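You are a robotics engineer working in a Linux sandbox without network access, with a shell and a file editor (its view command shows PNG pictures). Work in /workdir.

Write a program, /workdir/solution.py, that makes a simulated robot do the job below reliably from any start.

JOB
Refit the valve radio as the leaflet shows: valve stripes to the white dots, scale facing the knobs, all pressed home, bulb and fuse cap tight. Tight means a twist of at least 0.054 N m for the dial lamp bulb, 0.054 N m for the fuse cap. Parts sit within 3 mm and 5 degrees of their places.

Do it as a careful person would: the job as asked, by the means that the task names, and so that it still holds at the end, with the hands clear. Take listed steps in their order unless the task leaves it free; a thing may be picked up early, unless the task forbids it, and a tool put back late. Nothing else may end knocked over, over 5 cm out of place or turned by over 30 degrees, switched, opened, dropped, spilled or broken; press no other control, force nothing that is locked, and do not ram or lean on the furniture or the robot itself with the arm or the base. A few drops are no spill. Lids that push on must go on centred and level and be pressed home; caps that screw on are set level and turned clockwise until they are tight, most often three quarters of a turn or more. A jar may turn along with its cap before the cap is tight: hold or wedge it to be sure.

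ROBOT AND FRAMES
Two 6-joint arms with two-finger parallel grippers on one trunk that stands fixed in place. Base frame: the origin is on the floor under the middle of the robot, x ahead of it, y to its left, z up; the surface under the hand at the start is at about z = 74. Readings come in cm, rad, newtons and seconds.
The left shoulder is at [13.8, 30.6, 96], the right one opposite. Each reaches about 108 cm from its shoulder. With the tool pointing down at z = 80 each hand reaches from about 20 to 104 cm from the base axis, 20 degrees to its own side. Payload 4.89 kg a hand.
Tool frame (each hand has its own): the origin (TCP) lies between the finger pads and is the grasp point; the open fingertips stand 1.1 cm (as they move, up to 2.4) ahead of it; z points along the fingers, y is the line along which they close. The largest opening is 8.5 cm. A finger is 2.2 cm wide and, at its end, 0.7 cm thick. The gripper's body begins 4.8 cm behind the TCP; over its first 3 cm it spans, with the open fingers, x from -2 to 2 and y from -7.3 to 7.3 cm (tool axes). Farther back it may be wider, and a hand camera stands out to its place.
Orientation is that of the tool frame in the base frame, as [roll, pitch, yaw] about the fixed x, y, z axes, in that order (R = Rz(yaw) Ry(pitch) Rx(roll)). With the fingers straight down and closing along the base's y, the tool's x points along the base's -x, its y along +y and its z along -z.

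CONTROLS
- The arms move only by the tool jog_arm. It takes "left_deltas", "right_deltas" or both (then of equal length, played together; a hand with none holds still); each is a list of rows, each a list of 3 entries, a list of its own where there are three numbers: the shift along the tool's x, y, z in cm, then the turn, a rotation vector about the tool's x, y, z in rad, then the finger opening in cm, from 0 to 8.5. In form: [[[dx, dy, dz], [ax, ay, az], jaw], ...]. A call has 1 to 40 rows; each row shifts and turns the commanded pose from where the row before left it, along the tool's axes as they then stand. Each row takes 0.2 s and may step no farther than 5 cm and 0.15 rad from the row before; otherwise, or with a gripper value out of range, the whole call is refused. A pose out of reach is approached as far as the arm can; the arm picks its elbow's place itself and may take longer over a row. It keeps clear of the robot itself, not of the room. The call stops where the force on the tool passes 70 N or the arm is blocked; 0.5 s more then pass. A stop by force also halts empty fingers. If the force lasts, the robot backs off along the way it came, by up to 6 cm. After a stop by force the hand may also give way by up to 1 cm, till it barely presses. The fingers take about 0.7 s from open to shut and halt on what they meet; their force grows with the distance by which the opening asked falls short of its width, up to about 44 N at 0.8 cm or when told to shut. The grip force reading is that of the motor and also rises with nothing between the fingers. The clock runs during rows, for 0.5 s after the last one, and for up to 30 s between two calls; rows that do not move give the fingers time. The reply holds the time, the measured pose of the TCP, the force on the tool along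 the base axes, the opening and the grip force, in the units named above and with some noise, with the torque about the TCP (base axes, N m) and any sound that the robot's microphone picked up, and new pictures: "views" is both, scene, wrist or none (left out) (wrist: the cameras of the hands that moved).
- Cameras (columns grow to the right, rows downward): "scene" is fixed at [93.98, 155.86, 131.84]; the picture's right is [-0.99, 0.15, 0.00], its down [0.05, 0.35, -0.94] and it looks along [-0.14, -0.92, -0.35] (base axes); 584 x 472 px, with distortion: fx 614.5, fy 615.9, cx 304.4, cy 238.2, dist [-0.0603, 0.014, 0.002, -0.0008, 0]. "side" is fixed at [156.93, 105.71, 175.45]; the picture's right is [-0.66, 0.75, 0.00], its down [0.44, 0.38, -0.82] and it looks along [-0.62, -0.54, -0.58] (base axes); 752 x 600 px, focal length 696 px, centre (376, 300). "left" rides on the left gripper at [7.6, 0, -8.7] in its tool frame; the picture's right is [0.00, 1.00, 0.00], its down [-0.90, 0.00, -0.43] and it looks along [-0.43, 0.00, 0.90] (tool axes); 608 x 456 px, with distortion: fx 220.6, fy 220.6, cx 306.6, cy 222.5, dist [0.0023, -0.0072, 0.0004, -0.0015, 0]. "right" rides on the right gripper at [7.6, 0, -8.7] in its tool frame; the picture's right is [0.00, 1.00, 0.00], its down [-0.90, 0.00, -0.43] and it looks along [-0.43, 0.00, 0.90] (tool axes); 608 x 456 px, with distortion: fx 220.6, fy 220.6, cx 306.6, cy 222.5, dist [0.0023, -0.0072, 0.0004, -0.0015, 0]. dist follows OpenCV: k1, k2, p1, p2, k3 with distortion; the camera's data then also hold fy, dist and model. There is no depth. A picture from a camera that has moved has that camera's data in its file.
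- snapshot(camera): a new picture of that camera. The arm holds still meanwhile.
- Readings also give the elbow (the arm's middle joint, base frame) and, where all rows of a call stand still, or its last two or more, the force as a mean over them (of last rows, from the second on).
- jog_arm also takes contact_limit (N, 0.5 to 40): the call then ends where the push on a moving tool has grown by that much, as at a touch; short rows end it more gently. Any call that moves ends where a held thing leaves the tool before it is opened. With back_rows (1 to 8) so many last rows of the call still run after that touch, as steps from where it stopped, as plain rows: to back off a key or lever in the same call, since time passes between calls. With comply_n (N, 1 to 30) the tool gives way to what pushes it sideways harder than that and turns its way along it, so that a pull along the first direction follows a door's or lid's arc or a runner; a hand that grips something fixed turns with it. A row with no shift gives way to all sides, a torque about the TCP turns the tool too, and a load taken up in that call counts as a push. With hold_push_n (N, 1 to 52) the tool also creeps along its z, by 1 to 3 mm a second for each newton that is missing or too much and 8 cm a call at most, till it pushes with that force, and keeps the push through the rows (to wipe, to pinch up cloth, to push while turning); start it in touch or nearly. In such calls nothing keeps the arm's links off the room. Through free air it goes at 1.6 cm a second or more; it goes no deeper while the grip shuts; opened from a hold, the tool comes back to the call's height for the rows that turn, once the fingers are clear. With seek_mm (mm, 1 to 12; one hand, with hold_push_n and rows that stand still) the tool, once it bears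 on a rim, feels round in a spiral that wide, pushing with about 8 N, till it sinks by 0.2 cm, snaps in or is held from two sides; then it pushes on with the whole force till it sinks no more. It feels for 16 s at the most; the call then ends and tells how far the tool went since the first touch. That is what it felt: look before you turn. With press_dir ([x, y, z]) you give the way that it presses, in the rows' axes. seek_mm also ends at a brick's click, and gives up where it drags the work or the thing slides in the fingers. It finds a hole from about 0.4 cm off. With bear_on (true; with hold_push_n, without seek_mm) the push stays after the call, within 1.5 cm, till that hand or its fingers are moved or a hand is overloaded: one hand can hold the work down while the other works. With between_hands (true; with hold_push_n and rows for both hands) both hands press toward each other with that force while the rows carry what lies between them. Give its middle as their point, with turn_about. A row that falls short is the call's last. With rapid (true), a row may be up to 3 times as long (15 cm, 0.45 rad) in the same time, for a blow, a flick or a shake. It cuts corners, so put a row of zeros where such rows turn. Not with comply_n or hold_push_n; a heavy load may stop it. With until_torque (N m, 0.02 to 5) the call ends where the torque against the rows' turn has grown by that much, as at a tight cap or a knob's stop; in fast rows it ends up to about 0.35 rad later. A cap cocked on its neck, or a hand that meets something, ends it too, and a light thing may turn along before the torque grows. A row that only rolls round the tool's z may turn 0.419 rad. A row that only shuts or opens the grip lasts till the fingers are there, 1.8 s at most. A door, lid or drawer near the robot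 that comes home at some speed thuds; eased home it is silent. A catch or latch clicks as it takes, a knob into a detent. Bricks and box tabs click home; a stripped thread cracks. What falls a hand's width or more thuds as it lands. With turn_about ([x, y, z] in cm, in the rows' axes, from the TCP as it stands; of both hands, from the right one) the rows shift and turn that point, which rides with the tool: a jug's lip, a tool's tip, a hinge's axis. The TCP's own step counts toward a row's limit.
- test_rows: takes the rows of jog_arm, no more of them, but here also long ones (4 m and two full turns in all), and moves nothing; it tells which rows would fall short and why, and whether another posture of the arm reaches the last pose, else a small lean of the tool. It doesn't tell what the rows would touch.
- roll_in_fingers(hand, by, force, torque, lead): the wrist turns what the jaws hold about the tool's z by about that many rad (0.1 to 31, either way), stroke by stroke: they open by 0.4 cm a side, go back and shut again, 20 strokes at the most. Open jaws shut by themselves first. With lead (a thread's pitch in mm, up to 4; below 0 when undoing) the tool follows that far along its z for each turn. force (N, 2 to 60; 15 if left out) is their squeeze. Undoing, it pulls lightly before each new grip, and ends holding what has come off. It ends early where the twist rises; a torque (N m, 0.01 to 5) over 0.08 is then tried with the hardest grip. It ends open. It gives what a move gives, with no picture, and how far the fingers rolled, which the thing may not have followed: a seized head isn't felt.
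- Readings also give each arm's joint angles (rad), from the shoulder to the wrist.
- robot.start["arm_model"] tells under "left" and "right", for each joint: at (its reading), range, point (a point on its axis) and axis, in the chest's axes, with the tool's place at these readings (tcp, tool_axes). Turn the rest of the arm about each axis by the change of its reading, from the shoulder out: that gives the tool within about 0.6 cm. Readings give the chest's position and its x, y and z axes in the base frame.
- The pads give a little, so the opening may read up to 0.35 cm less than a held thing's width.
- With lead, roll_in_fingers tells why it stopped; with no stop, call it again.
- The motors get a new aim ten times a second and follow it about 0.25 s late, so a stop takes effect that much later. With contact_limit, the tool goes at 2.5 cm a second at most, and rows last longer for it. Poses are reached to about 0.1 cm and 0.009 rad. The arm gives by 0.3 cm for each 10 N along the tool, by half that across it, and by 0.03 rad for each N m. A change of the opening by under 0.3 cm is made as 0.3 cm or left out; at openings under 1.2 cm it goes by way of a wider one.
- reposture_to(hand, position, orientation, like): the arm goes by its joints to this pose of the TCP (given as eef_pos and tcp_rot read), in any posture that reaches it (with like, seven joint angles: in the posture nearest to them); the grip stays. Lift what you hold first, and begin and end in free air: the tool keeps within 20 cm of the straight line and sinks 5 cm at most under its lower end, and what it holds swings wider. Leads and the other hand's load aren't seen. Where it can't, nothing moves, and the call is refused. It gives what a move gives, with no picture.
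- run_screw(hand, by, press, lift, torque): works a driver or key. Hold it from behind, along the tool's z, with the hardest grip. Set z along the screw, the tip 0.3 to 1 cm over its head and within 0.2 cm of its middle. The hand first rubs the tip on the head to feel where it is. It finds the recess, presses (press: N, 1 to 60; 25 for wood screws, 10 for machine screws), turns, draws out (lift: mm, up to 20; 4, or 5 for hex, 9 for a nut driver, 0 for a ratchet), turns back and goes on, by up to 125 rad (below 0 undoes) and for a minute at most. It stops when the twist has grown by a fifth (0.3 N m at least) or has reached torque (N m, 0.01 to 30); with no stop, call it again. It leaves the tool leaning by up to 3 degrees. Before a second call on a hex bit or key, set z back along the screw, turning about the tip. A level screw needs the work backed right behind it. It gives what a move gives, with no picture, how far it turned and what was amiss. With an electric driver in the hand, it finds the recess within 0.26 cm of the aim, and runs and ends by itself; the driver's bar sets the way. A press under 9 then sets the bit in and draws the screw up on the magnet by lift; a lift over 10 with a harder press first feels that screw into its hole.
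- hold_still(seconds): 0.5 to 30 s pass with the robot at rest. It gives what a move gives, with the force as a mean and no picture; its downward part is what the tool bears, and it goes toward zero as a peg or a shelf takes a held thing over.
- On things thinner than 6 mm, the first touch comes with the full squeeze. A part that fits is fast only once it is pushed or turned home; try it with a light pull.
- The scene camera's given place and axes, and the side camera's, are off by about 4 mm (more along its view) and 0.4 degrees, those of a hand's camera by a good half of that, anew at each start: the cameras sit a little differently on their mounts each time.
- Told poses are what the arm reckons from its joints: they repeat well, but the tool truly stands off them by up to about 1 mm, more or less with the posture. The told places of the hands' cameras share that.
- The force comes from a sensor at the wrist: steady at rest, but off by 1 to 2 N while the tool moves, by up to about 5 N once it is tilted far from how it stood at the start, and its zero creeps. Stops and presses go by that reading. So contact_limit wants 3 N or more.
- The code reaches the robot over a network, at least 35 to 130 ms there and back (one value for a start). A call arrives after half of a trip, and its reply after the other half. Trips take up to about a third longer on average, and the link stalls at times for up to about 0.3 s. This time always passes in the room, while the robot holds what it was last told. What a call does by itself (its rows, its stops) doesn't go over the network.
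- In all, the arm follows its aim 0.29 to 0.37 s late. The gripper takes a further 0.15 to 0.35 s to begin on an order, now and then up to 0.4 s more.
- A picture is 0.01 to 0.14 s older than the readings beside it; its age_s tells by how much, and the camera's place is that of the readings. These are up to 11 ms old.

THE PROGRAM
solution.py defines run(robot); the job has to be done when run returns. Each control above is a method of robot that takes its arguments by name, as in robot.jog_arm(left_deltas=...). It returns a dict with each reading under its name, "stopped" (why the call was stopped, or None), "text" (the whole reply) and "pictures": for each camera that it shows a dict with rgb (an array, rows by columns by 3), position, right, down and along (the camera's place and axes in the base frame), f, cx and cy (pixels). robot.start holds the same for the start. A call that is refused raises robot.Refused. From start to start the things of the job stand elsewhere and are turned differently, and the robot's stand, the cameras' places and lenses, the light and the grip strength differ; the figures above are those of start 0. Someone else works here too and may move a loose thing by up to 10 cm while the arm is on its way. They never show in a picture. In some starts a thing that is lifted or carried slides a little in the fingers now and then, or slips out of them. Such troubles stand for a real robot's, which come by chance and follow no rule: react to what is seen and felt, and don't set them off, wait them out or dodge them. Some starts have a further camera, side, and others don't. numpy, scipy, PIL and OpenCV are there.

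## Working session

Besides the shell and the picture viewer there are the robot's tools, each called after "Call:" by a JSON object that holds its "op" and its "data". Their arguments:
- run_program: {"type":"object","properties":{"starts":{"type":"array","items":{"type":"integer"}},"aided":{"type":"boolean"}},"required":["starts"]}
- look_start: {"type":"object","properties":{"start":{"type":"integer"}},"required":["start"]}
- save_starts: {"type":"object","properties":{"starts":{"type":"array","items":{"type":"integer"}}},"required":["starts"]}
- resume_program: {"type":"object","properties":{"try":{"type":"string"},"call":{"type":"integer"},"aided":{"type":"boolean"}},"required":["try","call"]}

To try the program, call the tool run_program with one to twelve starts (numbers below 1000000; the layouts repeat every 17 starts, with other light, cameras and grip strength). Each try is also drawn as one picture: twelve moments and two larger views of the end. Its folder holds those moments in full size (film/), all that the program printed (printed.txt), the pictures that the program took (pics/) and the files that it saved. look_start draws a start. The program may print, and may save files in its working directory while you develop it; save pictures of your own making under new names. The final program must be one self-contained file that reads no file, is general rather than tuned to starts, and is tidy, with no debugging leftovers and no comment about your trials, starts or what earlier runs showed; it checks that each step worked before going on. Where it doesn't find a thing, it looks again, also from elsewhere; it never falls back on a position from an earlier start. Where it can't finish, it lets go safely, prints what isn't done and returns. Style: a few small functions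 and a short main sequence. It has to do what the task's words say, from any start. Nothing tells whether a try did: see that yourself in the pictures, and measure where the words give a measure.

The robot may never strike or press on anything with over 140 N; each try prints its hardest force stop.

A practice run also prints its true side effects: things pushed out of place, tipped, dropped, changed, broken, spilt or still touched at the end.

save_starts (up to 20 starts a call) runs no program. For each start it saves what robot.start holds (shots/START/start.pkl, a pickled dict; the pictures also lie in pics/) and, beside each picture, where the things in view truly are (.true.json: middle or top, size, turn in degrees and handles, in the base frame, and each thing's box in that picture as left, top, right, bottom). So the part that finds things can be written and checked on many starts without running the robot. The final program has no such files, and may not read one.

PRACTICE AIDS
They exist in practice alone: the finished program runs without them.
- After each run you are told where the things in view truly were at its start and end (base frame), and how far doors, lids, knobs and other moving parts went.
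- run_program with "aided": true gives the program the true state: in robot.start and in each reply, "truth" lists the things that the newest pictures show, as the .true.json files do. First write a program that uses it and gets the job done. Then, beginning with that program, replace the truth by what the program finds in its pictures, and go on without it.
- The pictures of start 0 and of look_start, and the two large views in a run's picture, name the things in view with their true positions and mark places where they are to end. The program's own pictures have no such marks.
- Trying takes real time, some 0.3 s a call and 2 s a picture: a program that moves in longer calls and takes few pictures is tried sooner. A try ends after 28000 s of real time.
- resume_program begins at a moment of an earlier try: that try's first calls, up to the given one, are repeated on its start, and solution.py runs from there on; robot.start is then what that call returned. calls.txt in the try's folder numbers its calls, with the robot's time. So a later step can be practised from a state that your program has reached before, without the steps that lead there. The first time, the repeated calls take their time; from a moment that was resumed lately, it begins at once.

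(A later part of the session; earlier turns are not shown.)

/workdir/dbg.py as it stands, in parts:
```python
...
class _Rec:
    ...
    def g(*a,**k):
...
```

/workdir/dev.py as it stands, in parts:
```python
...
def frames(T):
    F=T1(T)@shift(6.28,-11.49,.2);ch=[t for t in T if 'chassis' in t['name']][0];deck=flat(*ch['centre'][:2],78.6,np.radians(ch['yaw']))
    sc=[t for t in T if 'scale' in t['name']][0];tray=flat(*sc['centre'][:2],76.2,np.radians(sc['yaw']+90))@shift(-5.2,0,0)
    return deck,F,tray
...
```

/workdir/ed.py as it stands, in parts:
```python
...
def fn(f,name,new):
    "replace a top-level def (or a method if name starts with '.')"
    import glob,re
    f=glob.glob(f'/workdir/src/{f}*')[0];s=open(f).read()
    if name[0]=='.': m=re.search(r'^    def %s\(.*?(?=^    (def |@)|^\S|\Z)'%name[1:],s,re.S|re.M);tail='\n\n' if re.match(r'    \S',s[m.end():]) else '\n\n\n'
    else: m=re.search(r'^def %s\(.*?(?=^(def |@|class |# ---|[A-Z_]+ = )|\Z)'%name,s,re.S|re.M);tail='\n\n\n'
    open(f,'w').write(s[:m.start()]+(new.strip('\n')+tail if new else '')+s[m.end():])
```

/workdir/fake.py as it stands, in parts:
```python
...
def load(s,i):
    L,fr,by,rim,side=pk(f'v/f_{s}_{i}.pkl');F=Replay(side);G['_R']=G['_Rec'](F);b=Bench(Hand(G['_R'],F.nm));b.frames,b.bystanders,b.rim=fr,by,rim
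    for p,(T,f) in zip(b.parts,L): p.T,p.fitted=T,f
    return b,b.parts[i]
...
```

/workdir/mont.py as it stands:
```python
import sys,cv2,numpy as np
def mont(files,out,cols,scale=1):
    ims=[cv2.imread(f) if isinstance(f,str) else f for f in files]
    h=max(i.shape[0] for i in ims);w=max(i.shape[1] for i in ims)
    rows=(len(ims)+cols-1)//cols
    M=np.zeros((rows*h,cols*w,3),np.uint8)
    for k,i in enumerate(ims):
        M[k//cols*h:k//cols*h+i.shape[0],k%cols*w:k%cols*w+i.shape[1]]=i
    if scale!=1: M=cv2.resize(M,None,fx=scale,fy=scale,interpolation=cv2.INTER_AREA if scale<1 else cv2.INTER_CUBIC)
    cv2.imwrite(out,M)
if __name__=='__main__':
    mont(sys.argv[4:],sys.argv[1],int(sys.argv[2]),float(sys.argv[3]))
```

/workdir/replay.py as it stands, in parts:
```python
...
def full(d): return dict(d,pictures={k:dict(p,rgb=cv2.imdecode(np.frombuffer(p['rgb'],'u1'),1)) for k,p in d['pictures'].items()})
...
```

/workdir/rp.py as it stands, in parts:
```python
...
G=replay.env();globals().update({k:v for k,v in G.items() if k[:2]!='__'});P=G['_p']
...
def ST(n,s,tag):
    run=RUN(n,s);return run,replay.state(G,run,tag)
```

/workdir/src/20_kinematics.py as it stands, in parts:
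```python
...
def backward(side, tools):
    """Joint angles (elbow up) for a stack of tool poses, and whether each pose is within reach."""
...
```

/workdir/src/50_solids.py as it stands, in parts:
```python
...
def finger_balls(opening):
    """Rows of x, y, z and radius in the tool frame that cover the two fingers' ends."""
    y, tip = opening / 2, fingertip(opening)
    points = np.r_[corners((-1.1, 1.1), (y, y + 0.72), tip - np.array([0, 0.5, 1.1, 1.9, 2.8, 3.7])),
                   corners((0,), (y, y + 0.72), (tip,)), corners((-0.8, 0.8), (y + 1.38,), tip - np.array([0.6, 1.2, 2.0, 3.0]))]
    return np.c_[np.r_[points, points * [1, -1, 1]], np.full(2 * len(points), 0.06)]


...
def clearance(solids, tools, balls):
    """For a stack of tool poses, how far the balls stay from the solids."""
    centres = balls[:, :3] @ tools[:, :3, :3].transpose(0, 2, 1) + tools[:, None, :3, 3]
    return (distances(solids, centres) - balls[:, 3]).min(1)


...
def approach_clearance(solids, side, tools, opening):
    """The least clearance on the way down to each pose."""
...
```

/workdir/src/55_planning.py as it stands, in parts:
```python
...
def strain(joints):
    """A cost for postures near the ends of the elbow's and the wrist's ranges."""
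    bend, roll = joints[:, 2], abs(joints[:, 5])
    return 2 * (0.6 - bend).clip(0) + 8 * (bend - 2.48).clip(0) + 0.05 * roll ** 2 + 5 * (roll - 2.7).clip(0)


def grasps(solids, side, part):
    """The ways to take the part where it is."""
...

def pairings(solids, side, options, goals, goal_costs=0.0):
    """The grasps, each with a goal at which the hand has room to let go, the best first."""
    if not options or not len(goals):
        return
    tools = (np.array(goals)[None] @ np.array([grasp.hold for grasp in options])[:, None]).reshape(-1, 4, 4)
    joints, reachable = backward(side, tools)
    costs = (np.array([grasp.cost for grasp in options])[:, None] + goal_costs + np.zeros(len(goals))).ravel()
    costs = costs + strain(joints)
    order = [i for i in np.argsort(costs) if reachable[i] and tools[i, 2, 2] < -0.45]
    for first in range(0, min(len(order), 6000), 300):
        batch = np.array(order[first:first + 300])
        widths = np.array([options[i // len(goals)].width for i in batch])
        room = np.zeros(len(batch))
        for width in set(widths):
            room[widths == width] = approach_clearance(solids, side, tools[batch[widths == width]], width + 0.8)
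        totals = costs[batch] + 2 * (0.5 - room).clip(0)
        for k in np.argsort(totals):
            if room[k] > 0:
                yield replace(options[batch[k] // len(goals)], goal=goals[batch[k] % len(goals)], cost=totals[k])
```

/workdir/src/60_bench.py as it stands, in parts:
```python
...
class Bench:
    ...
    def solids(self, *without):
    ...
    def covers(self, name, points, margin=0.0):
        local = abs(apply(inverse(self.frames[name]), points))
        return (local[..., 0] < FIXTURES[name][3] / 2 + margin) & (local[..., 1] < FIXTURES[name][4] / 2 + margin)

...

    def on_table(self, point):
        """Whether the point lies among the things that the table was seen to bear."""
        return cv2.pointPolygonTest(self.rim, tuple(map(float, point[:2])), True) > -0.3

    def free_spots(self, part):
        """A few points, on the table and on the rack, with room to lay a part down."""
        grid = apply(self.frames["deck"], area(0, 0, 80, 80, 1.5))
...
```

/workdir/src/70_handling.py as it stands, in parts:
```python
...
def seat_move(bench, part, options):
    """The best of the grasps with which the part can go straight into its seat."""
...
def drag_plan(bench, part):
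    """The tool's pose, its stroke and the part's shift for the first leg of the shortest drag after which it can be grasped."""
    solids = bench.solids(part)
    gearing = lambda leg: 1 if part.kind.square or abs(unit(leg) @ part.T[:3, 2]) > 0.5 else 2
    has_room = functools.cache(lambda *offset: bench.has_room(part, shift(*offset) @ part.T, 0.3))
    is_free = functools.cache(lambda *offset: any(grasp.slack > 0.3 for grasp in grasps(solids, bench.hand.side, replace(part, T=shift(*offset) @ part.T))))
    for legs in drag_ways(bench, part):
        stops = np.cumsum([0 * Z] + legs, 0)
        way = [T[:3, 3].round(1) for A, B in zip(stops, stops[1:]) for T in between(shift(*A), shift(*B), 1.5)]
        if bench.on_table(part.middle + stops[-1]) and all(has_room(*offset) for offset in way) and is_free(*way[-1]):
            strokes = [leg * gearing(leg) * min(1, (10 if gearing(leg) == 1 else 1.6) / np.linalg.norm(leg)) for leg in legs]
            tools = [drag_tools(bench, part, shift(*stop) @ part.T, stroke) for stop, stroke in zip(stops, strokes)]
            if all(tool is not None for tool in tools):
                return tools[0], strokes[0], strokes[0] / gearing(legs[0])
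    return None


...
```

View /workdir/v/a.png

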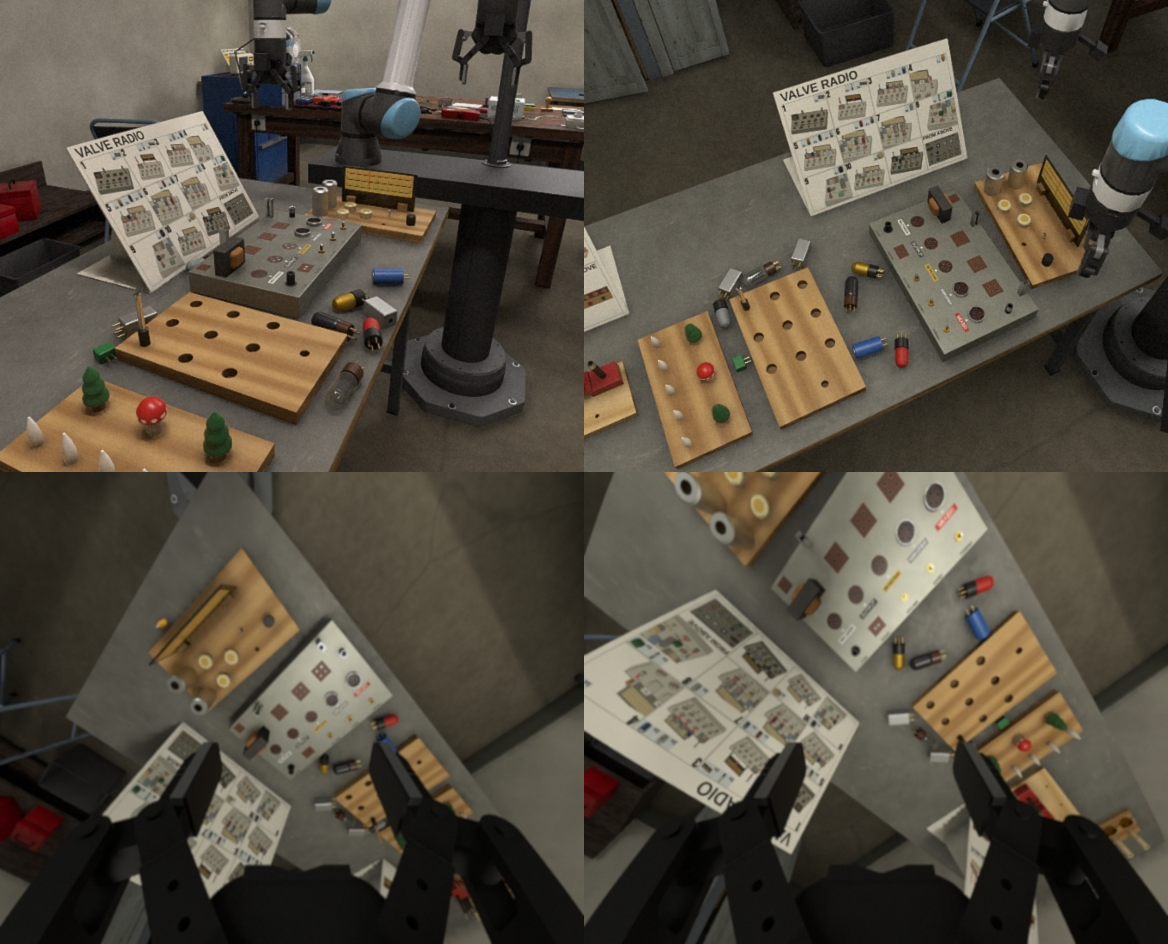

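View /workdir/v/b.png

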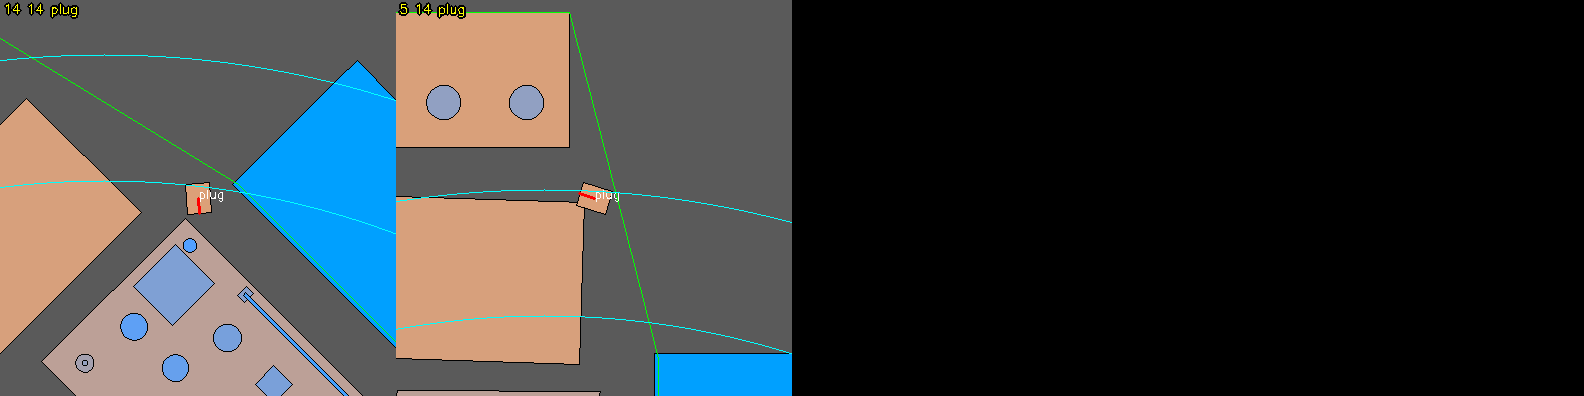

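```bash
cd /workdir && cat ed.py && cat > e6.py <<'E'
from ed import *
fn('60','.on_table','''    def on_table(self, point):
        """Whether the point lies among the things that the table was seen to bear, or just beside a fixture."""
        local = (np.r_[self.rim[:, 0], [point[:2]]] @ self.frames["deck"][:2, :2]).T
        among = all(row[:-1].min() <= row[-1] <= row[:-1].max() for row in local)
        return among or any(self.covers(name, point, 2.5) for name in self.frames)
''')
fn('55','pairings','''def pairings(solids, side, options, goals, goal_costs=0.0):
    """The grasps, each with a goal at which the hand has room to let go, the best first."""
    if not options or not len(goals):
        return
    tools = (np.array(goals)[None] @ np.array([grasp.hold for grasp in options])[:, None]).reshape(-1, 4, 4)
    joints, reachable = backward(side, tools)
    costs = (np.array([grasp.cost for grasp in options])[:, None] + goal_costs + np.zeros(len(goals))).ravel() + strain(joints)
    widths = np.repeat([grasp.width for grasp in options], len(goals))
    order = np.argsort(costs)
    order, weighed = order[(reachable & (tools[:, 2, 2] < -0.45))[order]], 0
    for batch in np.array_split(order, len(order) // 300 + 1):
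        room = np.full(len(batch), -1.0)
        for width in set(widths[batch]):
            chosen = (widths[batch] == width) & (clearance(solids, tools[batch], finger_balls(width)[::6]) > 0)
            room[chosen] = approach_clearance(solids, side, tools[batch[chosen]], width + 0.8)
            weighed += max(chosen.sum(), 30)
        totals = costs[batch] + 2 * (0.5 - room).clip(0)
        for k in np.argsort(totals):
            if room[k] > 0:
                yield replace(options[batch[k] // len(goals)], goal=goals[batch[k] % len(goals)], cost=totals[k])
        if weighed > 6000:
            break
''')
E
python e6.py; cat > q1.py <<'E'
from rp import *
run,b=ST(31,58,'n448');p=b.parts[5]
t=time.time();r=drag_plan(b,p);print(r and r[1:],time.time()-t)
run,b=ST(31,58,'n1339');p=b.parts[13]
t=time.time();o=grasps(b.solids(p),1,p);print(len(o),sum(g.firm for g in o),G['_g'](seat_move(b,p,o)),time.time()-t)
from fake import *
b,p=load(5,14);o=grasps(b.solids(p),b.hand.side,p);print(len(o));r=drag_plan(b,p);print(r and r[1:])
E
python q1.py; python fake.py 14v | tail -30
```

```text
def sub(f,a,b,n=1):
    import glob
    f=glob.glob(f'/workdir/src/{f}*')[0] if f[0].isdigit() else f
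    s=open(f).read();assert s.count(a)>=1,(f,a);assert n==0 or s.count(a)==n,(f,a,s.count(a));open(f,'w').write(s.replace(a,b))
def fn(f,name,new):
    "replace a top-level def (or a method if name starts with '.')"
    import glob,re
    f=glob.glob(f'/workdir/src/{f}*')[0];s=open(f).read()
    if name[0]=='.': m=re.search(r'^    def %s\(.*?(?=^    (def |@)|^\S|\Z)'%name[1:],s,re.S|re.M);tail='\n\n' if re.match(r'    \S',s[m.end():]) else '\n\n\n'
    else: m=re.search(r'^def %s\(.*?(?=^(def |@|class |# ---|[A-Z_]+ = )|\Z)'%name,s,re.S|re.M);tail='\n\n\n'
    open(f,'w').write(s[:m.start()]+(new.strip('\n')+tail if new else '')+s[m.end():])
 448    0s c  1 drag_plan -> (array([ 1.56, -2.56,  0.  ]), array([ 1.56, -2.56,  0.  ]))
(array([ 1.56, -2.56,  0.  ]), array([ 1.56, -2.56,  0.  ])) 0.5400447845458984
1542 1140 tilt0 z4.3 x0.0 w0.58 sl0.7 c2.2 goal(80.44 31.10 78.80 up yaw-120 tilt0.0) 1.213580846786499
0Traceback (most recent call last):
  File "/workdir/q1.py", line 7, in <module>
    b,p=load(5,14);o=grasps(b.solids(p),b.hand.side,p);print(len(o));r=drag_plan(b,p);print(r and r[1:])
                                                                       ~~~~~~~~~^^^^^
  File "/workdir/dbg.py", line 51, in g
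    if after: _log(name+' ->',after(r,*a,**k))
              ~~~~^^^^^^^^^^^^^^^^^^^^^^^^^^^^
  File "/workdir/dbg.py", line 31, in _log
    if _off(_R.r): print(line)
                   ~~~~~^^^^^^
  File "/workdir/fake.py", line 68, in <lambda>
    G['print']=lambda *a:G['_log']('!!','',*a)
                         ~~~~~~~~~^^^^^^^^^^^^
  File "/workdir/dbg.py", line 31, in _log
    if _off(_R.r): print(line)
                   ~~~~~^^^^^^
  File "/workdir/fake.py", line 68, in <lambda>
    G['print']=lambda *a:G['_log']('!!','',*a)
                         ~~~~~~~~~^^^^^^^^^^^^
  File "/workdir/dbg.py", line 31, in _log
    if _off(_R.r): print(line)
                   ~~~~~^^^^^^
  File "/workdir/fake.py", line 68, in <lambda>
    G['print']=lambda *a:G['_log']('!!','',*a)
                         ~~~~~~~~~^^^^^^^^^^^^
  File "/workdir/dbg.py", line 31, in _log
    if _off(_R.r): print(line)
                   ~~~~~^^^^^^
  File "/workdir/fake.py", line 68, in <lambda>
    G['print']=lambda *a:G['_log']('!!','',*a)
                         ~~~~~~~~~^^^^^^^^^^^^
  File "/workdir/dbg.py", line 31, in _log
    if _off(_R.r): print(line)
                   ~~~~~^^^^^^
  File "/workdir/fake.py", line 68, in <lambda>
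    G['print']=lambda *a:G['_log']('!!','',*a)
                         ~~~~~~~~~^^^^^^^^^^^^
  File "/workdir/dbg.py", line 31, in _log
    if _off(_R.r): print(line)
                   ~~~~~^^^^^^
  File "/workdir/fake.py", line 68, in <lambda>
    G['print']=lambda *a:G['_log']('!!','',*a)
                         ~~~~~~~~~^^^^^^^^^^^^
  File "/workdir/dbg.py", line 31, in _log
    if _off(_R.r): print(line)
                   ~~~~~^^^^^^
  File "/workdir/fake.py", line 68, in <lambda>
    G['print']=lambda *a:G['_log']('!!','',*a)
                         ~~~~~~~~~^^^^^^^^^^^^
  File "/workdir/dbg.py", line 31, in _log
    if _off(_R.r): print(line)
                   ~~~~~^^^^^^
  File "/workdir/fake.py", line 68, in <lambda>
    G['print']=lambda *a:G['_log']('!!','',*a)
                         ~~~~~~~~~^^^^^^^^^^^^
  File "/workdir/dbg.py", line 31, in _log
    if _off(_R.r): print(line)
                   ~~~~~^^^^^^
  File "/workdir/fake.py", line 68, in <lambda>
    G['print']=lambda *a:G['_log']('!!','',*a)
                         ~~~~~~~~~^^^^^^^^^^^^
  File "/workdir/dbg.py", line 31, in _log
    if _off(_R.r): print(line)
                   ~~~~~^^^^^^
  File "/workdir/fake.py", line 68, in <lambda>
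    G['print']=lambda *a:G['_log']('!!','',*a)
                         ~~~~~~~~~^^^^^^^^^^^^
  File "/workdir/dbg.py", line 31, in _log
    if _off(_R.r): print(line)
                   ~~~~~^^^^^^
  File "/workdir/fake.py", line 68, in <lambda>
    G['print']=lambda *a:G['_log']('!!','',*a)
                         ~~~~~~~~~^^^^^^^^^^^^
  File "/workdir/dbg.py", line 31, in _log
    if _off(_R.r): print(line)
                   ~~~~~^^^^^^
  File "/workdir/fake.py", line 68, in <lambda>
    G['print']=lambda *a:G['_log']('!!','',*a)
                         ~~~~~~~~~^^^^^^^^^^^^
  File "/workdir/dbg.py", line 31, in _log
    if _off(_R.r): print(line)
                   ~~~~~^^^^^^
  File "/workdir/fake.py", line 68, in <lambda>
    G['print']=lambda *a:G['_log']('!!','',*a)
                         ~~~~~~~~~^^^^^^^^^^^^
  File "/workdir/dbg.py", line 31, in _log
    if _off(_R.r): print(line)
                   ~~~~~^^^^^^
  File "/workdir/fake.py", line 68, in <lambda>
    G['print']=lambda *a:G['_log']('!!','',*a)
                         ~~~~~~~~~^^^^^^^^^^^^
  File "/workdir/dbg.py", line 31, in _log
    if _off(_R.r): print(line)
                   ~~~~~^^^^^^
  File "/workdir/fake.py", line 68, in <lambda>
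    G['print']=lambda *a:G['_log']('!!','',*a)
                         ~~~~~~~~~^^^^^^^^^^^^
  File "/workdir/dbg.py", line 31, in _log
    if _off(_R.r): print(line)
                   ~~~~~^^^^^^
  File "/workdir/fake.py", line 68, in <lambda>
    G['print']=lambda *a:G['_log']('!!','',*a)
                         ~~~~~~~~~^^^^^^^^^^^^
  File "/workdir/dbg.py", line 31, in _log
    if _off(_R.r): print(line)
                   ~~~~~^^^^^^
  File "/workdir/fake.py", line 68, in <lambda>
    G['print']=lambda *a:G['_log']('!!','',*a)
                         ~~~~~~~~~^^^^^^^^^^^^
  File "/workdir/dbg.py", line 31, in _log
    if _off(_R.r): print(line)
                   ~~~~~^^^^^^
  File "/workdir/fake.py", line 68, in <lambda>
    G['print']=lambda *a:G['_log']('!!','',*a)
                         ~~~~~~~~~^^^^^^^^^^^^
  File "/workdir/dbg.py", line 31, in _log
    if _off(_R.r): print(line)
                   ~~~~~^^^^^^
  File "/workdir/fake.py", line 68, in <lambda>
    G['print']=lambda *a:G['_log']('!!','',*a)
                         ~~~~~~~~~^^^^^^^^^^^^
  File "/workdir/dbg.py", line 31, in _log
    if _off(_R.r): print(line)
                   ~~~~~^^^^^^
  File "/workdir/fake.py", line 68, in <lambda>
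    G['print']=lambda *a:G['_log']('!!','',*a)
                         ~~~~~~~~~^^^^^^^^^^^^
  File "/workdir/dbg.py", line 31, in _log
    if _off(_R.r): print(line)
                   ~~~~~^^^^^^
  File "/workdir/fake.py", line 68, in <lambda>
    G['print']=lambda *a:G['_log']('!!','',*a)
                         ~~~~~~~~~^^^^^^^^^^^^
  File "/workdir/dbg.py", line 31, in _log
    if _off(_R.r): print(line)
                   ~~~~~^^^^^^
  File "/workdir/fake.py", line 68, in <lambda>
    G['print']=lambda *a:G['_log']('!!','',*a)
                         ~~~~~~~~~^^^^^^^^^^^^
  File "/workdir/dbg.py", line 31, in _log
    if _off(_R.r): print(line)
                   ~~~~~^^^^^^
  File "/workdir/fake.py", line 68, in <lambda>
    G['print']=lambda *a:G['_log']('!!','',*a)
                         ~~~~~~~~~^^^^^^^^^^^^
  File "/workdir/dbg.py", line 31, in _log
    if _off(_R.r): print(line)
                   ~~~~~^^^^^^
  File "/workdir/fake.py", line 68, in <lambda>
    G['print']=lambda *a:G['_log']('!!','',*a)
                         ~~~~~~~~~^^^^^^^^^^^^
  File "/workdir/dbg.py", line 31, in _log
    if _off(_R.r): print(line)
                   ~~~~~^^^^^^
  File "/workdir/fake.py", line 68, in <lambda>
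    G['print']=lambda *a:G['_log']('!!','',*a)
                         ~~~~~~~~~^^^^^^^^^^^^
  File "/workdir/dbg.py", line 31, in _log
    if _off(_R.r): print(line)
                   ~~~~~^^^^^^
  File "/workdir/fake.py", line 68, in <lambda>
    G['print']=lambda *a:G['_log']('!!','',*a)
                         ~~~~~~~~~^^^^^^^^^^^^
  File "/workdir/dbg.py", line 31, in _log
    if _off(_R.r): print(line)
                   ~~~~~^^^^^^
  File "/workdir/fake.py", line 68, in <lambda>
    G['print']=lambda *a:G['_log']('!!','',*a)
                         ~~~~~~~~~^^^^^^^^^^^^
  File "/workdir/dbg.py", line 31, in _log
    if _off(_R.r): print(line)
                   ~~~~~^^^^^^
  File "/workdir/fake.py", line 68, in <lambda>
    G['print']=lambda *a:G['_log']('!!','',*a)
                         ~~~~~~~~~^^^^^^^^^^^^
  File "/workdir/dbg.py", line 31, in _log
    if _off(_R.r): print(line)
                   ~~~~~^^^^^^
  File "/workdir/fake.py", line 68, in <lambda>
    G['print']=lambda *a:G['_log']('!!','',*a)
                         ~~~~~~~~~^^^^^^^^^^^^
  File "/workdir/dbg.py", line 31, in _log
    if _off(_R.r): print(line)
                   ~~~~~^^^^^^
  File "/workdir/fake.py", line 68, in <lambda>
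    G['print']=lambda *a:G['_log']('!!','',*a)
                         ~~~~~~~~~^^^^^^^^^^^^
  File "/workdir/dbg.py", line 31, in _log
    if _off(_R.r): print(line)
                   ~~~~~^^^^^^
  File "/workdir/fake.py", line 68, in <lambda>
    G['print']=lambda *a:G['_log']('!!','',*a)
                         ~~~~~~~~~^^^^^^^^^^^^
  File "/workdir/dbg.py", line 31, in _log
    if _off(_R.r): print(line)
                   ~~~~~^^^^^^
  File "/workdir/fake.py", line 68, in <lambda>
    G['print']=lambda *a:G['_log']('!!','',*a)
                         ~~~~~~~~~^^^^^^^^^^^^
  File "/workdir/dbg.py", line 31, in _log
    if _off(_R.r): print(line)
                   ~~~~~^^^^^^
  File "/workdir/fake.py", line 68, in <lambda>
    G['print']=lambda *a:G['_log']('!!','',*a)
                         ~~~~~~~~~^^^^^^^^^^^^
  File "/workdir/dbg.py", line 31, in _log
    if _off(_R.r): print(line)
                   ~~~~~^^^^^^
  File "/workdir/fake.py", line 68, in <lambda>
    G['print']=lambda *a:G['_log']('!!','',*a)
                         ~~~~~~~~~^^^^^^^^^^^^
  File "/workdir/dbg.py", line 31, in _log
    if _off(_R.r): print(line)
                   ~~~~~^^^^^^
  File "/workdir/fake.py", line 68, in <lambda>
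    G['print']=lambda *a:G['_log']('!!','',*a)
                         ~~~~~~~~~^^^^^^^^^^^^
  File "/workdir/dbg.py", line 31, in _log
    if _off(_R.r): print(line)
                   ~~~~~^^^^^^
  File "/workdir/fake.py", line 68, in <lambda>
    G['print']=lambda *a:G['_log']('!!','',*a)
                         ~~~~~~~~~^^^^^^^^^^^^
  File "/workdir/dbg.py", line 31, in _log
    if _off(_R.r): print(line)
                   ~~~~~^^^^^^
  File "/workdir/fake.py", line 68, in <lambda>
    G['print']=lambda *a:G['_log']('!!','',*a)
                         ~~~~~~~~~^^^^^^^^^^^^
  File "/workdir/dbg.py", line 31, in _log
    if _off(_R.r): print(line)
                   ~~~~~^^^^^^
  File "/workdir/fake.py", line 68, in <lambda>
    G['print']=lambda *a:G['_log']('!!','',*a)
                         ~~~~~~~~~^^^^^^^^^^^^
  File "/workdir/dbg.py", line 31, in _log
    if _off(_R.r): print(line)
                   ~~~~~^^^^^^
  File "/workdir/fake.py", line 68, in <lambda>
    G['print']=lambda *a:G['_log']('!!','',*a)
                         ~~~~~~~~~^^^^^^^^^^^^
  File "/workdir/dbg.py", line 31, in _log
    if _off(_R.r): print(line)
                   ~~~~~^^^^^^
  File "/workdir/fake.py", line 68, in <lambda>
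    G['print']=lambda *a:G['_log']('!!','',*a)
                         ~~~~~~~~~^^^^^^^^^^^^
  File "/workdir/dbg.py", line 31, in _log
    if _off(_R.r): print(line)
                   ~~~~~^^^^^^
  File "/workdir/fake.py", line 68, in <lambda>
    G['print']=lambda *a:G['_log']('!!','',*a)
                         ~~~~~~~~~^^^^^^^^^^^^
  File "/workdir/dbg.py", line 31, in _log
    if _off(_R.r): print(line)
                   ~~~~~^^^^^^
  File "/workdir/fake.py", line 68, in <lambda>
    G['print']=lambda *a:G['_log']('!!','',*a)
                         ~~~~~~~~~^^^^^^^^^^^^
  File "/workdir/dbg.py", line 31, in _log
    if _off(_R.r): print(line)
                   ~~~~~^^^^^^
  File "/workdir/fake.py", line 68, in <lambda>
    G['print']=lambda *a:G['_log']('!!','',*a)
                         ~~~~~~~~~^^^^^^^^^^^^
  File "/workdir/dbg.py", line 31, in _log
    if _off(_R.r): print(line)
                   ~~~~~^^^^^^
  File "/workdir/fake.py", line 68, in <lambda>
    G['print']=lambda *a:G['_log']('!!','',*a)
                         ~~~~~~~~~^^^^^^^^^^^^
  File "/workdir/dbg.py", line 31, in _log
    if _off(_R.r): print(line)
                   ~~~~~^^^^^^
  File "/workdir/fake.py", line 68, in <lambda>
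    G['print']=lambda *a:G['_log']('!!','',*a)
                         ~~~~~~~~~^^^^^^^^^^^^
  File "/workdir/dbg.py", line 31, in _log
    if _off(_R.r): print(line)
                   ~~~~~^^^^^^
  File "/workdir/fake.py", line 68, in <lambda>
    G['print']=lambda *a:G['_log']('!!','',*a)
                         ~~~~~~~~~^^^^^^^^^^^^
  File "/workdir/dbg.py", line 31, in _log
    if _off(_R.r): print(line)
                   ~~~~~^^^^^^
  File "/workdir/fake.py", line 68, in <lambda>
    G['print']=lambda *a:G['_log']('!!','',*a)
                         ~~~~~~~~~^^^^^^^^^^^^
  File "/workdir/dbg.py", line 31, in _log
    if _off(_R.r): print(line)
                   ~~~~~^^^^^^
  File "/workdir/fake.py", line 68, in <lambda>
    G['print']=lambda *a:G['_log']('!!','',*a)
                         ~~~~~~~~~^^^^^^^^^^^^
  File "/workdir/dbg.py", line 31, in _log
    if _off(_R.r): print(line)
                   ~~~~~^^^^^^
  File "/workdir/fake.py", line 68, in <lambda>
    G['print']=lambda *a:G['_log']('!!','',*a)
                         ~~~~~~~~~^^^^^^^^^^^^
  File "/workdir/dbg.py", line 31, in _log
    if _off(_R.r): print(line)
                   ~~~~~^^^^^^
  File "/workdir/fake.py", line 68, in <lambda>
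    G['print']=lambda *a:G['_log']('!!','',*a)
                         ~~~~~~~~~^^^^^^^^^^^^
  File "/workdir/dbg.py", line 31, in _log
    if _off(_R.r): print(line)
                   ~~~~~^^^^^^
  File "/workdir/fake.py", line 68, in <lambda>
    G['print']=lambda *a:G['_log']('!!','',*a)
                         ~~~~~~~~~^^^^^^^^^^^^
  File "/workdir/dbg.py", line 31, in _log
    if _off(_R.r): print(line)
                   ~~~~~^^^^^^
  File "/workdir/fake.py", line 68, in <lambda>
    G['print']=lambda *a:G['_log']('!!','',*a)
                         ~~~~~~~~~^^^^^^^^^^^^
  File "/workdir/dbg.py", line 31, in _log
    if _off(_R.r): print(line)
                   ~~~~~^^^^^^
  File "/workdir/fake.py", line 68, in <lambda>
    G['print']=lambda *a:G['_log']('!!','',*a)
                         ~~~~~~~~~^^^^^^^^^^^^
  File "/workdir/dbg.py", line 31, in _log
    if _off(_R.r): print(line)
                   ~~~~~^^^^^^
  File "/workdir/fake.py", line 68, in <lambda>
    G['print']=lambda *a:G['_log']('!!','',*a)
                         ~~~~~~~~~^^^^^^^^^^^^
  File "/workdir/dbg.py", line 31, in _log
    if _off(_R.r): print(line)
                   ~~~~~^^^^^^
  File "/workdir/fake.py", line 68, in <lambda>
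    G['print']=lambda *a:G['_log']('!!','',*a)
                         ~~~~~~~~~^^^^^^^^^^^^
  File "/workdir/dbg.py", line 31, in _log
    if _off(_R.r): print(line)
                   ~~~~~^^^^^^
  File "/workdir/fake.py", line 68, in <lambda>
    G['print']=lambda *a:G['_log']('!!','',*a)
                         ~~~~~~~~~^^^^^^^^^^^^
  File "/workdir/dbg.py", line 31, in _log
    if _off(_R.r): print(line)
                   ~~~~~^^^^^^
  File "/workdir/fake.py", line 68, in <lambda>
    G['print']=lambda *a:G['_log']('!!','',*a)
                         ~~~~~~~~~^^^^^^^^^^^^
  File "/workdir/dbg.py", line 31, in _log
< truncated lines 351-5653 >
...y", line 31, in _log
    if _off(_R.r): print(line)
                   ~~~~~^^^^^^
  File "/workdir/fake.py", line 68, in <lambda>
    G['print']=lambda *a:G['_log']('!!','',*a)
                         ~~~~~~~~~^^^^^^^^^^^^
  File "/workdir/dbg.py", line 31, in _log
    if _off(_R.r): print(line)
                   ~~~~~^^^^^^
  File "/workdir/fake.py", line 68, in <lambda>
    G['print']=lambda *a:G['_log']('!!','',*a)
                         ~~~~~~~~~^^^^^^^^^^^^
  File "/workdir/dbg.py", line 31, in _log
    if _off(_R.r): print(line)
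                   ~~~~~^^^^^^
  File "/workdir/fake.py", line 68, in <lambda>
    G['print']=lambda *a:G['_log']('!!','',*a)
                         ~~~~~~~~~^^^^^^^^^^^^
  File "/workdir/dbg.py", line 31, in _log
    if _off(_R.r): print(line)
                   ~~~~~^^^^^^
  File "/workdir/fake.py", line 68, in <lambda>
    G['print']=lambda *a:G['_log']('!!','',*a)
                         ~~~~~~~~~^^^^^^^^^^^^
  File "/workdir/dbg.py", line 31, in _log
    if _off(_R.r): print(line)
                   ~~~~~^^^^^^
  File "/workdir/fake.py", line 68, in <lambda>
    G['print']=lambda *a:G['_log']('!!','',*a)
                         ~~~~~~~~~^^^^^^^^^^^^
  File "/workdir/dbg.py", line 31, in _log
    if _off(_R.r): print(line)
                   ~~~~~^^^^^^
  File "/workdir/fake.py", line 68, in <lambda>
    G['print']=lambda *a:G['_log']('!!','',*a)
                         ~~~~~~~~~^^^^^^^^^^^^
  File "/workdir/dbg.py", line 31, in _log
    if _off(_R.r): print(line)
                   ~~~~~^^^^^^
  File "/workdir/fake.py", line 68, in <lambda>
    G['print']=lambda *a:G['_log']('!!','',*a)
                         ~~~~~~~~~^^^^^^^^^^^^
  File "/workdir/dbg.py", line 31, in _log
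    if _off(_R.r): print(line)
                   ~~~~~^^^^^^
  File "/workdir/fake.py", line 68, in <lambda>
    G['print']=lambda *a:G['_log']('!!','',*a)
                         ~~~~~~~~~^^^^^^^^^^^^
  File "/workdir/dbg.py", line 31, in _log
    if _off(_R.r): print(line)
                   ~~~~~^^^^^^
  File "/workdir/fake.py", line 68, in <lambda>
    G['print']=lambda *a:G['_log']('!!','',*a)
                         ~~~~~~~~~^^^^^^^^^^^^
  File "/workdir/dbg.py", line 31, in _log
    if _off(_R.r): print(line)
                   ~~~~~^^^^^^
  File "/workdir/fake.py", line 68, in <lambda>
    G['print']=lambda *a:G['_log']('!!','',*a)
                         ~~~~~~~~~^^^^^^^^^^^^
  File "/workdir/dbg.py", line 31, in _log
    if _off(_R.r): print(line)
                   ~~~~~^^^^^^
  File "/workdir/fake.py", line 68, in <lambda>
    G['print']=lambda *a:G['_log']('!!','',*a)
                         ~~~~~~~~~^^^^^^^^^^^^
  File "/workdir/dbg.py", line 31, in _log
    if _off(_R.r): print(line)
                   ~~~~~^^^^^^
  File "/workdir/fake.py", line 68, in <lambda>
    G['print']=lambda *a:G['_log']('!!','',*a)
                         ~~~~~~~~~^^^^^^^^^^^^
  File "/workdir/dbg.py", line 31, in _log
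    if _off(_R.r): print(line)
                   ~~~~~^^^^^^
  File "/workdir/fake.py", line 68, in <lambda>
    G['print']=lambda *a:G['_log']('!!','',*a)
                         ~~~~~~~~~^^^^^^^^^^^^
  File "/workdir/dbg.py", line 31, in _log
    if _off(_R.r): print(line)
                   ~~~~~^^^^^^
  File "/workdir/fake.py", line 68, in <lambda>
    G['print']=lambda *a:G['_log']('!!','',*a)
                         ~~~~~~~~~^^^^^^^^^^^^
  File "/workdir/dbg.py", line 31, in _log
    if _off(_R.r): print(line)
                   ~~~~~^^^^^^
  File "/workdir/fake.py", line 68, in <lambda>
    G['print']=lambda *a:G['_log']('!!','',*a)
                         ~~~~~~~~~^^^^^^^^^^^^
  File "/workdir/dbg.py", line 31, in _log
    if _off(_R.r): print(line)
                   ~~~~~^^^^^^
  File "/workdir/fake.py", line 68, in <lambda>
    G['print']=lambda *a:G['_log']('!!','',*a)
                         ~~~~~~~~~^^^^^^^^^^^^
  File "/workdir/dbg.py", line 31, in _log
    if _off(_R.r): print(line)
                   ~~~~~^^^^^^
  File "/workdir/fake.py", line 68, in <lambda>
    G['print']=lambda *a:G['_log']('!!','',*a)
                         ~~~~~~~~~^^^^^^^^^^^^
  File "/workdir/dbg.py", line 31, in _log
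    if _off(_R.r): print(line)
                   ~~~~~^^^^^^
  File "/workdir/fake.py", line 68, in <lambda>
    G['print']=lambda *a:G['_log']('!!','',*a)
                         ~~~~~~~~~^^^^^^^^^^^^
  File "/workdir/dbg.py", line 31, in _log
    if _off(_R.r): print(line)
                   ~~~~~^^^^^^
  File "/workdir/fake.py", line 68, in <lambda>
    G['print']=lambda *a:G['_log']('!!','',*a)
                         ~~~~~~~~~^^^^^^^^^^^^
  File "/workdir/dbg.py", line 31, in _log
    if _off(_R.r): print(line)
                   ~~~~~^^^^^^
  File "/workdir/fake.py", line 68, in <lambda>
    G['print']=lambda *a:G['_log']('!!','',*a)
                         ~~~~~~~~~^^^^^^^^^^^^
  File "/workdir/dbg.py", line 31, in _log
    if _off(_R.r): print(line)
                   ~~~~~^^^^^^
  File "/workdir/fake.py", line 68, in <lambda>
    G['print']=lambda *a:G['_log']('!!','',*a)
                         ~~~~~~~~~^^^^^^^^^^^^
  File "/workdir/dbg.py", line 31, in _log
    if _off(_R.r): print(line)
                   ~~~~~^^^^^^
  File "/workdir/fake.py", line 68, in <lambda>
    G['print']=lambda *a:G['_log']('!!','',*a)
                         ~~~~~~~~~^^^^^^^^^^^^
  File "/workdir/dbg.py", line 31, in _log
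    if _off(_R.r): print(line)
                   ~~~~~^^^^^^
  File "/workdir/fake.py", line 68, in <lambda>
    G['print']=lambda *a:G['_log']('!!','',*a)
                         ~~~~~~~~~^^^^^^^^^^^^
  File "/workdir/dbg.py", line 31, in _log
    if _off(_R.r): print(line)
                   ~~~~~^^^^^^
  File "/workdir/fake.py", line 68, in <lambda>
    G['print']=lambda *a:G['_log']('!!','',*a)
                         ~~~~~~~~~^^^^^^^^^^^^
  File "/workdir/dbg.py", line 31, in _log
    if _off(_R.r): print(line)
                   ~~~~~^^^^^^
  File "/workdir/fake.py", line 68, in <lambda>
    G['print']=lambda *a:G['_log']('!!','',*a)
                         ~~~~~~~~~^^^^^^^^^^^^
  File "/workdir/dbg.py", line 31, in _log
    if _off(_R.r): print(line)
                   ~~~~~^^^^^^
  File "/workdir/fake.py", line 68, in <lambda>
    G['print']=lambda *a:G['_log']('!!','',*a)
                         ~~~~~~~~~^^^^^^^^^^^^
  File "/workdir/dbg.py", line 31, in _log
    if _off(_R.r): print(line)
                   ~~~~~^^^^^^
  File "/workdir/fake.py", line 68, in <lambda>
    G['print']=lambda *a:G['_log']('!!','',*a)
                         ~~~~~~~~~^^^^^^^^^^^^
  File "/workdir/dbg.py", line 31, in _log
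    if _off(_R.r): print(line)
                   ~~~~~^^^^^^
  File "/workdir/fake.py", line 68, in <lambda>
    G['print']=lambda *a:G['_log']('!!','',*a)
                         ~~~~~~~~~^^^^^^^^^^^^
  File "/workdir/dbg.py", line 31, in _log
    if _off(_R.r): print(line)
                   ~~~~~^^^^^^
  File "/workdir/fake.py", line 68, in <lambda>
    G['print']=lambda *a:G['_log']('!!','',*a)
                         ~~~~~~~~~^^^^^^^^^^^^
  File "/workdir/dbg.py", line 31, in _log
    if _off(_R.r): print(line)
                   ~~~~~^^^^^^
  File "/workdir/fake.py", line 68, in <lambda>
    G['print']=lambda *a:G['_log']('!!','',*a)
                         ~~~~~~~~~^^^^^^^^^^^^
  File "/workdir/dbg.py", line 31, in _log
    if _off(_R.r): print(line)
                   ~~~~~^^^^^^
  File "/workdir/fake.py", line 68, in <lambda>
    G['print']=lambda *a:G['_log']('!!','',*a)
                         ~~~~~~~~~^^^^^^^^^^^^
  File "/workdir/dbg.py", line 31, in _log
    if _off(_R.r): print(line)
                   ~~~~~^^^^^^
  File "/workdir/fake.py", line 68, in <lambda>
    G['print']=lambda *a:G['_log']('!!','',*a)
                         ~~~~~~~~~^^^^^^^^^^^^
  File "/workdir/dbg.py", line 31, in _log
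    if _off(_R.r): print(line)
                   ~~~~~^^^^^^
  File "/workdir/fake.py", line 68, in <lambda>
    G['print']=lambda *a:G['_log']('!!','',*a)
                         ~~~~~~~~~^^^^^^^^^^^^
  File "/workdir/dbg.py", line 31, in _log
    if _off(_R.r): print(line)
                   ~~~~~^^^^^^
  File "/workdir/fake.py", line 68, in <lambda>
    G['print']=lambda *a:G['_log']('!!','',*a)
                         ~~~~~~~~~^^^^^^^^^^^^
  File "/workdir/dbg.py", line 31, in _log
    if _off(_R.r): print(line)
                   ~~~~~^^^^^^
  File "/workdir/fake.py", line 68, in <lambda>
    G['print']=lambda *a:G['_log']('!!','',*a)
                         ~~~~~~~~~^^^^^^^^^^^^
  File "/workdir/dbg.py", line 31, in _log
    if _off(_R.r): print(line)
                   ~~~~~^^^^^^
  File "/workdir/fake.py", line 68, in <lambda>
    G['print']=lambda *a:G['_log']('!!','',*a)
                         ~~~~~~~~~^^^^^^^^^^^^
  File "/workdir/dbg.py", line 31, in _log
    if _off(_R.r): print(line)
                   ~~~~~^^^^^^
  File "/workdir/fake.py", line 68, in <lambda>
    G['print']=lambda *a:G['_log']('!!','',*a)
                         ~~~~~~~~~^^^^^^^^^^^^
  File "/workdir/dbg.py", line 31, in _log
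    if _off(_R.r): print(line)
                   ~~~~~^^^^^^
  File "/workdir/fake.py", line 68, in <lambda>
    G['print']=lambda *a:G['_log']('!!','',*a)
                         ~~~~~~~~~^^^^^^^^^^^^
  File "/workdir/dbg.py", line 31, in _log
    if _off(_R.r): print(line)
                   ~~~~~^^^^^^
  File "/workdir/fake.py", line 68, in <lambda>
    G['print']=lambda *a:G['_log']('!!','',*a)
                         ~~~~~~~~~^^^^^^^^^^^^
  File "/workdir/dbg.py", line 31, in _log
    if _off(_R.r): print(line)
                   ~~~~~^^^^^^
  File "/workdir/fake.py", line 68, in <lambda>
    G['print']=lambda *a:G['_log']('!!','',*a)
                         ~~~~~~~~~^^^^^^^^^^^^
  File "/workdir/dbg.py", line 31, in _log
    if _off(_R.r): print(line)
                   ~~~~~^^^^^^
  File "/workdir/fake.py", line 68, in <lambda>
    G['print']=lambda *a:G['_log']('!!','',*a)
                         ~~~~~~~~~^^^^^^^^^^^^
  File "/workdir/dbg.py", line 31, in _log
    if _off(_R.r): print(line)
                   ~~~~~^^^^^^
  File "/workdir/fake.py", line 68, in <lambda>
    G['print']=lambda *a:G['_log']('!!','',*a)
                         ~~~~~~~~~^^^^^^^^^^^^
  File "/workdir/dbg.py", line 31, in _log
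    if _off(_R.r): print(line)
                   ~~~~~^^^^^^
  File "/workdir/fake.py", line 68, in <lambda>
    G['print']=lambda *a:G['_log']('!!','',*a)
                         ~~~~~~~~~^^^^^^^^^^^^
  File "/workdir/dbg.py", line 31, in _log
    if _off(_R.r): print(line)
                   ~~~~~^^^^^^
  File "/workdir/fake.py", line 68, in <lambda>
    G['print']=lambda *a:G['_log']('!!','',*a)
                         ~~~~~~~~~^^^^^^^^^^^^
  File "/workdir/dbg.py", line 31, in _log
    if _off(_R.r): print(line)
                   ~~~~~^^^^^^
  File "/workdir/fake.py", line 68, in <lambda>
    G['print']=lambda *a:G['_log']('!!','',*a)
                         ~~~~~~~~~^^^^^^^^^^^^
  File "/workdir/dbg.py", line 31, in _log
    if _off(_R.r): print(line)
                   ~~~~~^^^^^^
  File "/workdir/fake.py", line 68, in <lambda>
    G['print']=lambda *a:G['_log']('!!','',*a)
                         ~~~~~~~~~^^^^^^^^^^^^
  File "/workdir/dbg.py", line 31, in _log
    if _off(_R.r): print(line)
                   ~~~~~^^^^^^
  File "/workdir/fake.py", line 68, in <lambda>
    G['print']=lambda *a:G['_log']('!!','',*a)
                         ~~~~~~~~~^^^^^^^^^^^^
  File "/workdir/dbg.py", line 31, in _log
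    if _off(_R.r): print(line)
                   ~~~~~^^^^^^
  File "/workdir/fake.py", line 68, in <lambda>
    G['print']=lambda *a:G['_log']('!!','',*a)
                         ~~~~~~~~~^^^^^^^^^^^^
  File "/workdir/dbg.py", line 31, in _log
    if _off(_R.r): print(line)
                   ~~~~~^^^^^^
  File "/workdir/fake.py", line 68, in <lambda>
    G['print']=lambda *a:G['_log']('!!','',*a)
                         ~~~~~~~~~^^^^^^^^^^^^
  File "/workdir/dbg.py", line 31, in _log
    if _off(_R.r): print(line)
                   ~~~~~^^^^^^
  File "/workdir/fake.py", line 68, in <lambda>
    G['print']=lambda *a:G['_log']('!!','',*a)
                         ~~~~~~~~~^^^^^^^^^^^^
  File "/workdir/dbg.py", line 31, in _log
    if _off(_R.r): print(line)
                   ~~~~~^^^^^^
  File "/workdir/fake.py", line 68, in <lambda>
    G['print']=lambda *a:G['_log']('!!','',*a)
                         ~~~~~~~~~^^^^^^^^^^^^
  File "/workdir/dbg.py", line 31, in _log
    if _off(_R.r): print(line)
                   ~~~~~^^^^^^
  File "/workdir/fake.py", line 68, in <lambda>
    G['print']=lambda *a:G['_log']('!!','',*a)
                         ~~~~~~~~~^^^^^^^^^^^^
  File "/workdir/dbg.py", line 31, in _log
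    if _off(_R.r): print(line)
                   ~~~~~^^^^^^
  File "/workdir/fake.py", line 68, in <lambda>
    G['print']=lambda *a:G['_log']('!!','',*a)
                         ~~~~~~~~~^^^^^^^^^^^^
  File "/workdir/dbg.py", line 31, in _log
    if _off(_R.r): print(line)
                   ~~~~~^^^^^^
  File "/workdir/fake.py", line 68, in <lambda>
    G['print']=lambda *a:G['_log']('!!','',*a)
                         ~~~~~~~~~^^^^^^^^^^^^
  File "/workdir/dbg.py", line 31, in _log
    if _off(_R.r): print(line)
                   ~~~~~^^^^^^
  File "/workdir/fake.py", line 68, in <lambda>
    G['print']=lambda *a:G['_log']('!!','',*a)
                         ~~~~~~~~~^^^^^^^^^^^^
  File "/workdir/dbg.py", line 31, in _log
    if _off(_R.r): print(line)
                   ~~~~~^^^^^^
  File "/workdir/fake.py", line 68, in <lambda>
    G['print']=lambda *a:G['_log']('!!','',*a)
                         ~~~~~~~~~^^^^^^^^^^^^
  File "/workdir/dbg.py", line 31, in _log
    if _off(_R.r): print(line)
                   ~~~~~^^^^^^
  File "/workdir/fake.py", line 68, in <lambda>
    G['print']=lambda *a:G['_log']('!!','',*a)
                         ~~~~~~~~~^^^^^^^^^^^^
  File "/workdir/dbg.py", line 31, in _log
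    if _off(_R.r): print(line)
                   ~~~~~^^^^^^
  File "/workdir/fake.py", line 68, in <lambda>
    G['print']=lambda *a:G['_log']('!!','',*a)
                         ~~~~~~~~~^^^^^^^^^^^^
  File "/workdir/dbg.py", line 31, in _log
    if _off(_R.r): print(line)
       ~~~~^^^^^^
RecursionError: maximum recursion depth exceeded
```

```bash
cd /workdir && sed -i 's/    if _off(_R.r): print(line)/    if _off(_R.r): __import__("sys").stdout.write(line+"\\n")/' dbg.py && sed -i '1a sys.tracebacklimit=-0 or 6' rp.py && cat > q1.py <<'E'
from fake import *
b,p=load(5,14);o=grasps(b.solids(p),b.hand.side,p);print(len(o));r=drag_plan(b,p)
E
python q1.py 2>&1 | tail -5; python fake.py 14v 2>&1 | grep -A14 'fit #14' | cut -c1-200
```

```text
0
   0    0s c  8 drag_plan -> None
 297  531s c 43 fit #14 plug
 298  534s c 44   next_move -> 0 options; None seat=True
 298  534s c 44   drag_plan -> (array([-1.06, -1.06,  0.  ]), array([-1.06, -1.06,  0.  ]))
 298  534s c 44   !! travel there is no clear way for the arm
 298  534s c 44   !!  plug: there is no clear way for the arm
 298  534s c 44   recover 
 301  537s c 44   next_move -> 0 options; None seat=True
 301  537s c 45   drag_plan -> (array([-1.06, -1.06,  0.  ]), array([-1.06, -1.06,  0.  ]))
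 301  537s c 45   !! travel there is no clear way for the arm
 301  537s c 45   !!  plug: there is no clear way for the arm
 301  537s c 45   recover 
 304  540s c 45   next_move -> 0 options; None seat=True
 304  540s c 45   drag_plan -> (array([-1.06, -1.06,  0.  ]), array([-1.06, -1.06,  0.  ]))
 304  540s c 45   !! travel there is no clear way for the arm
 304  540s c 45   !!  plug: there is no clear way for the arm
```

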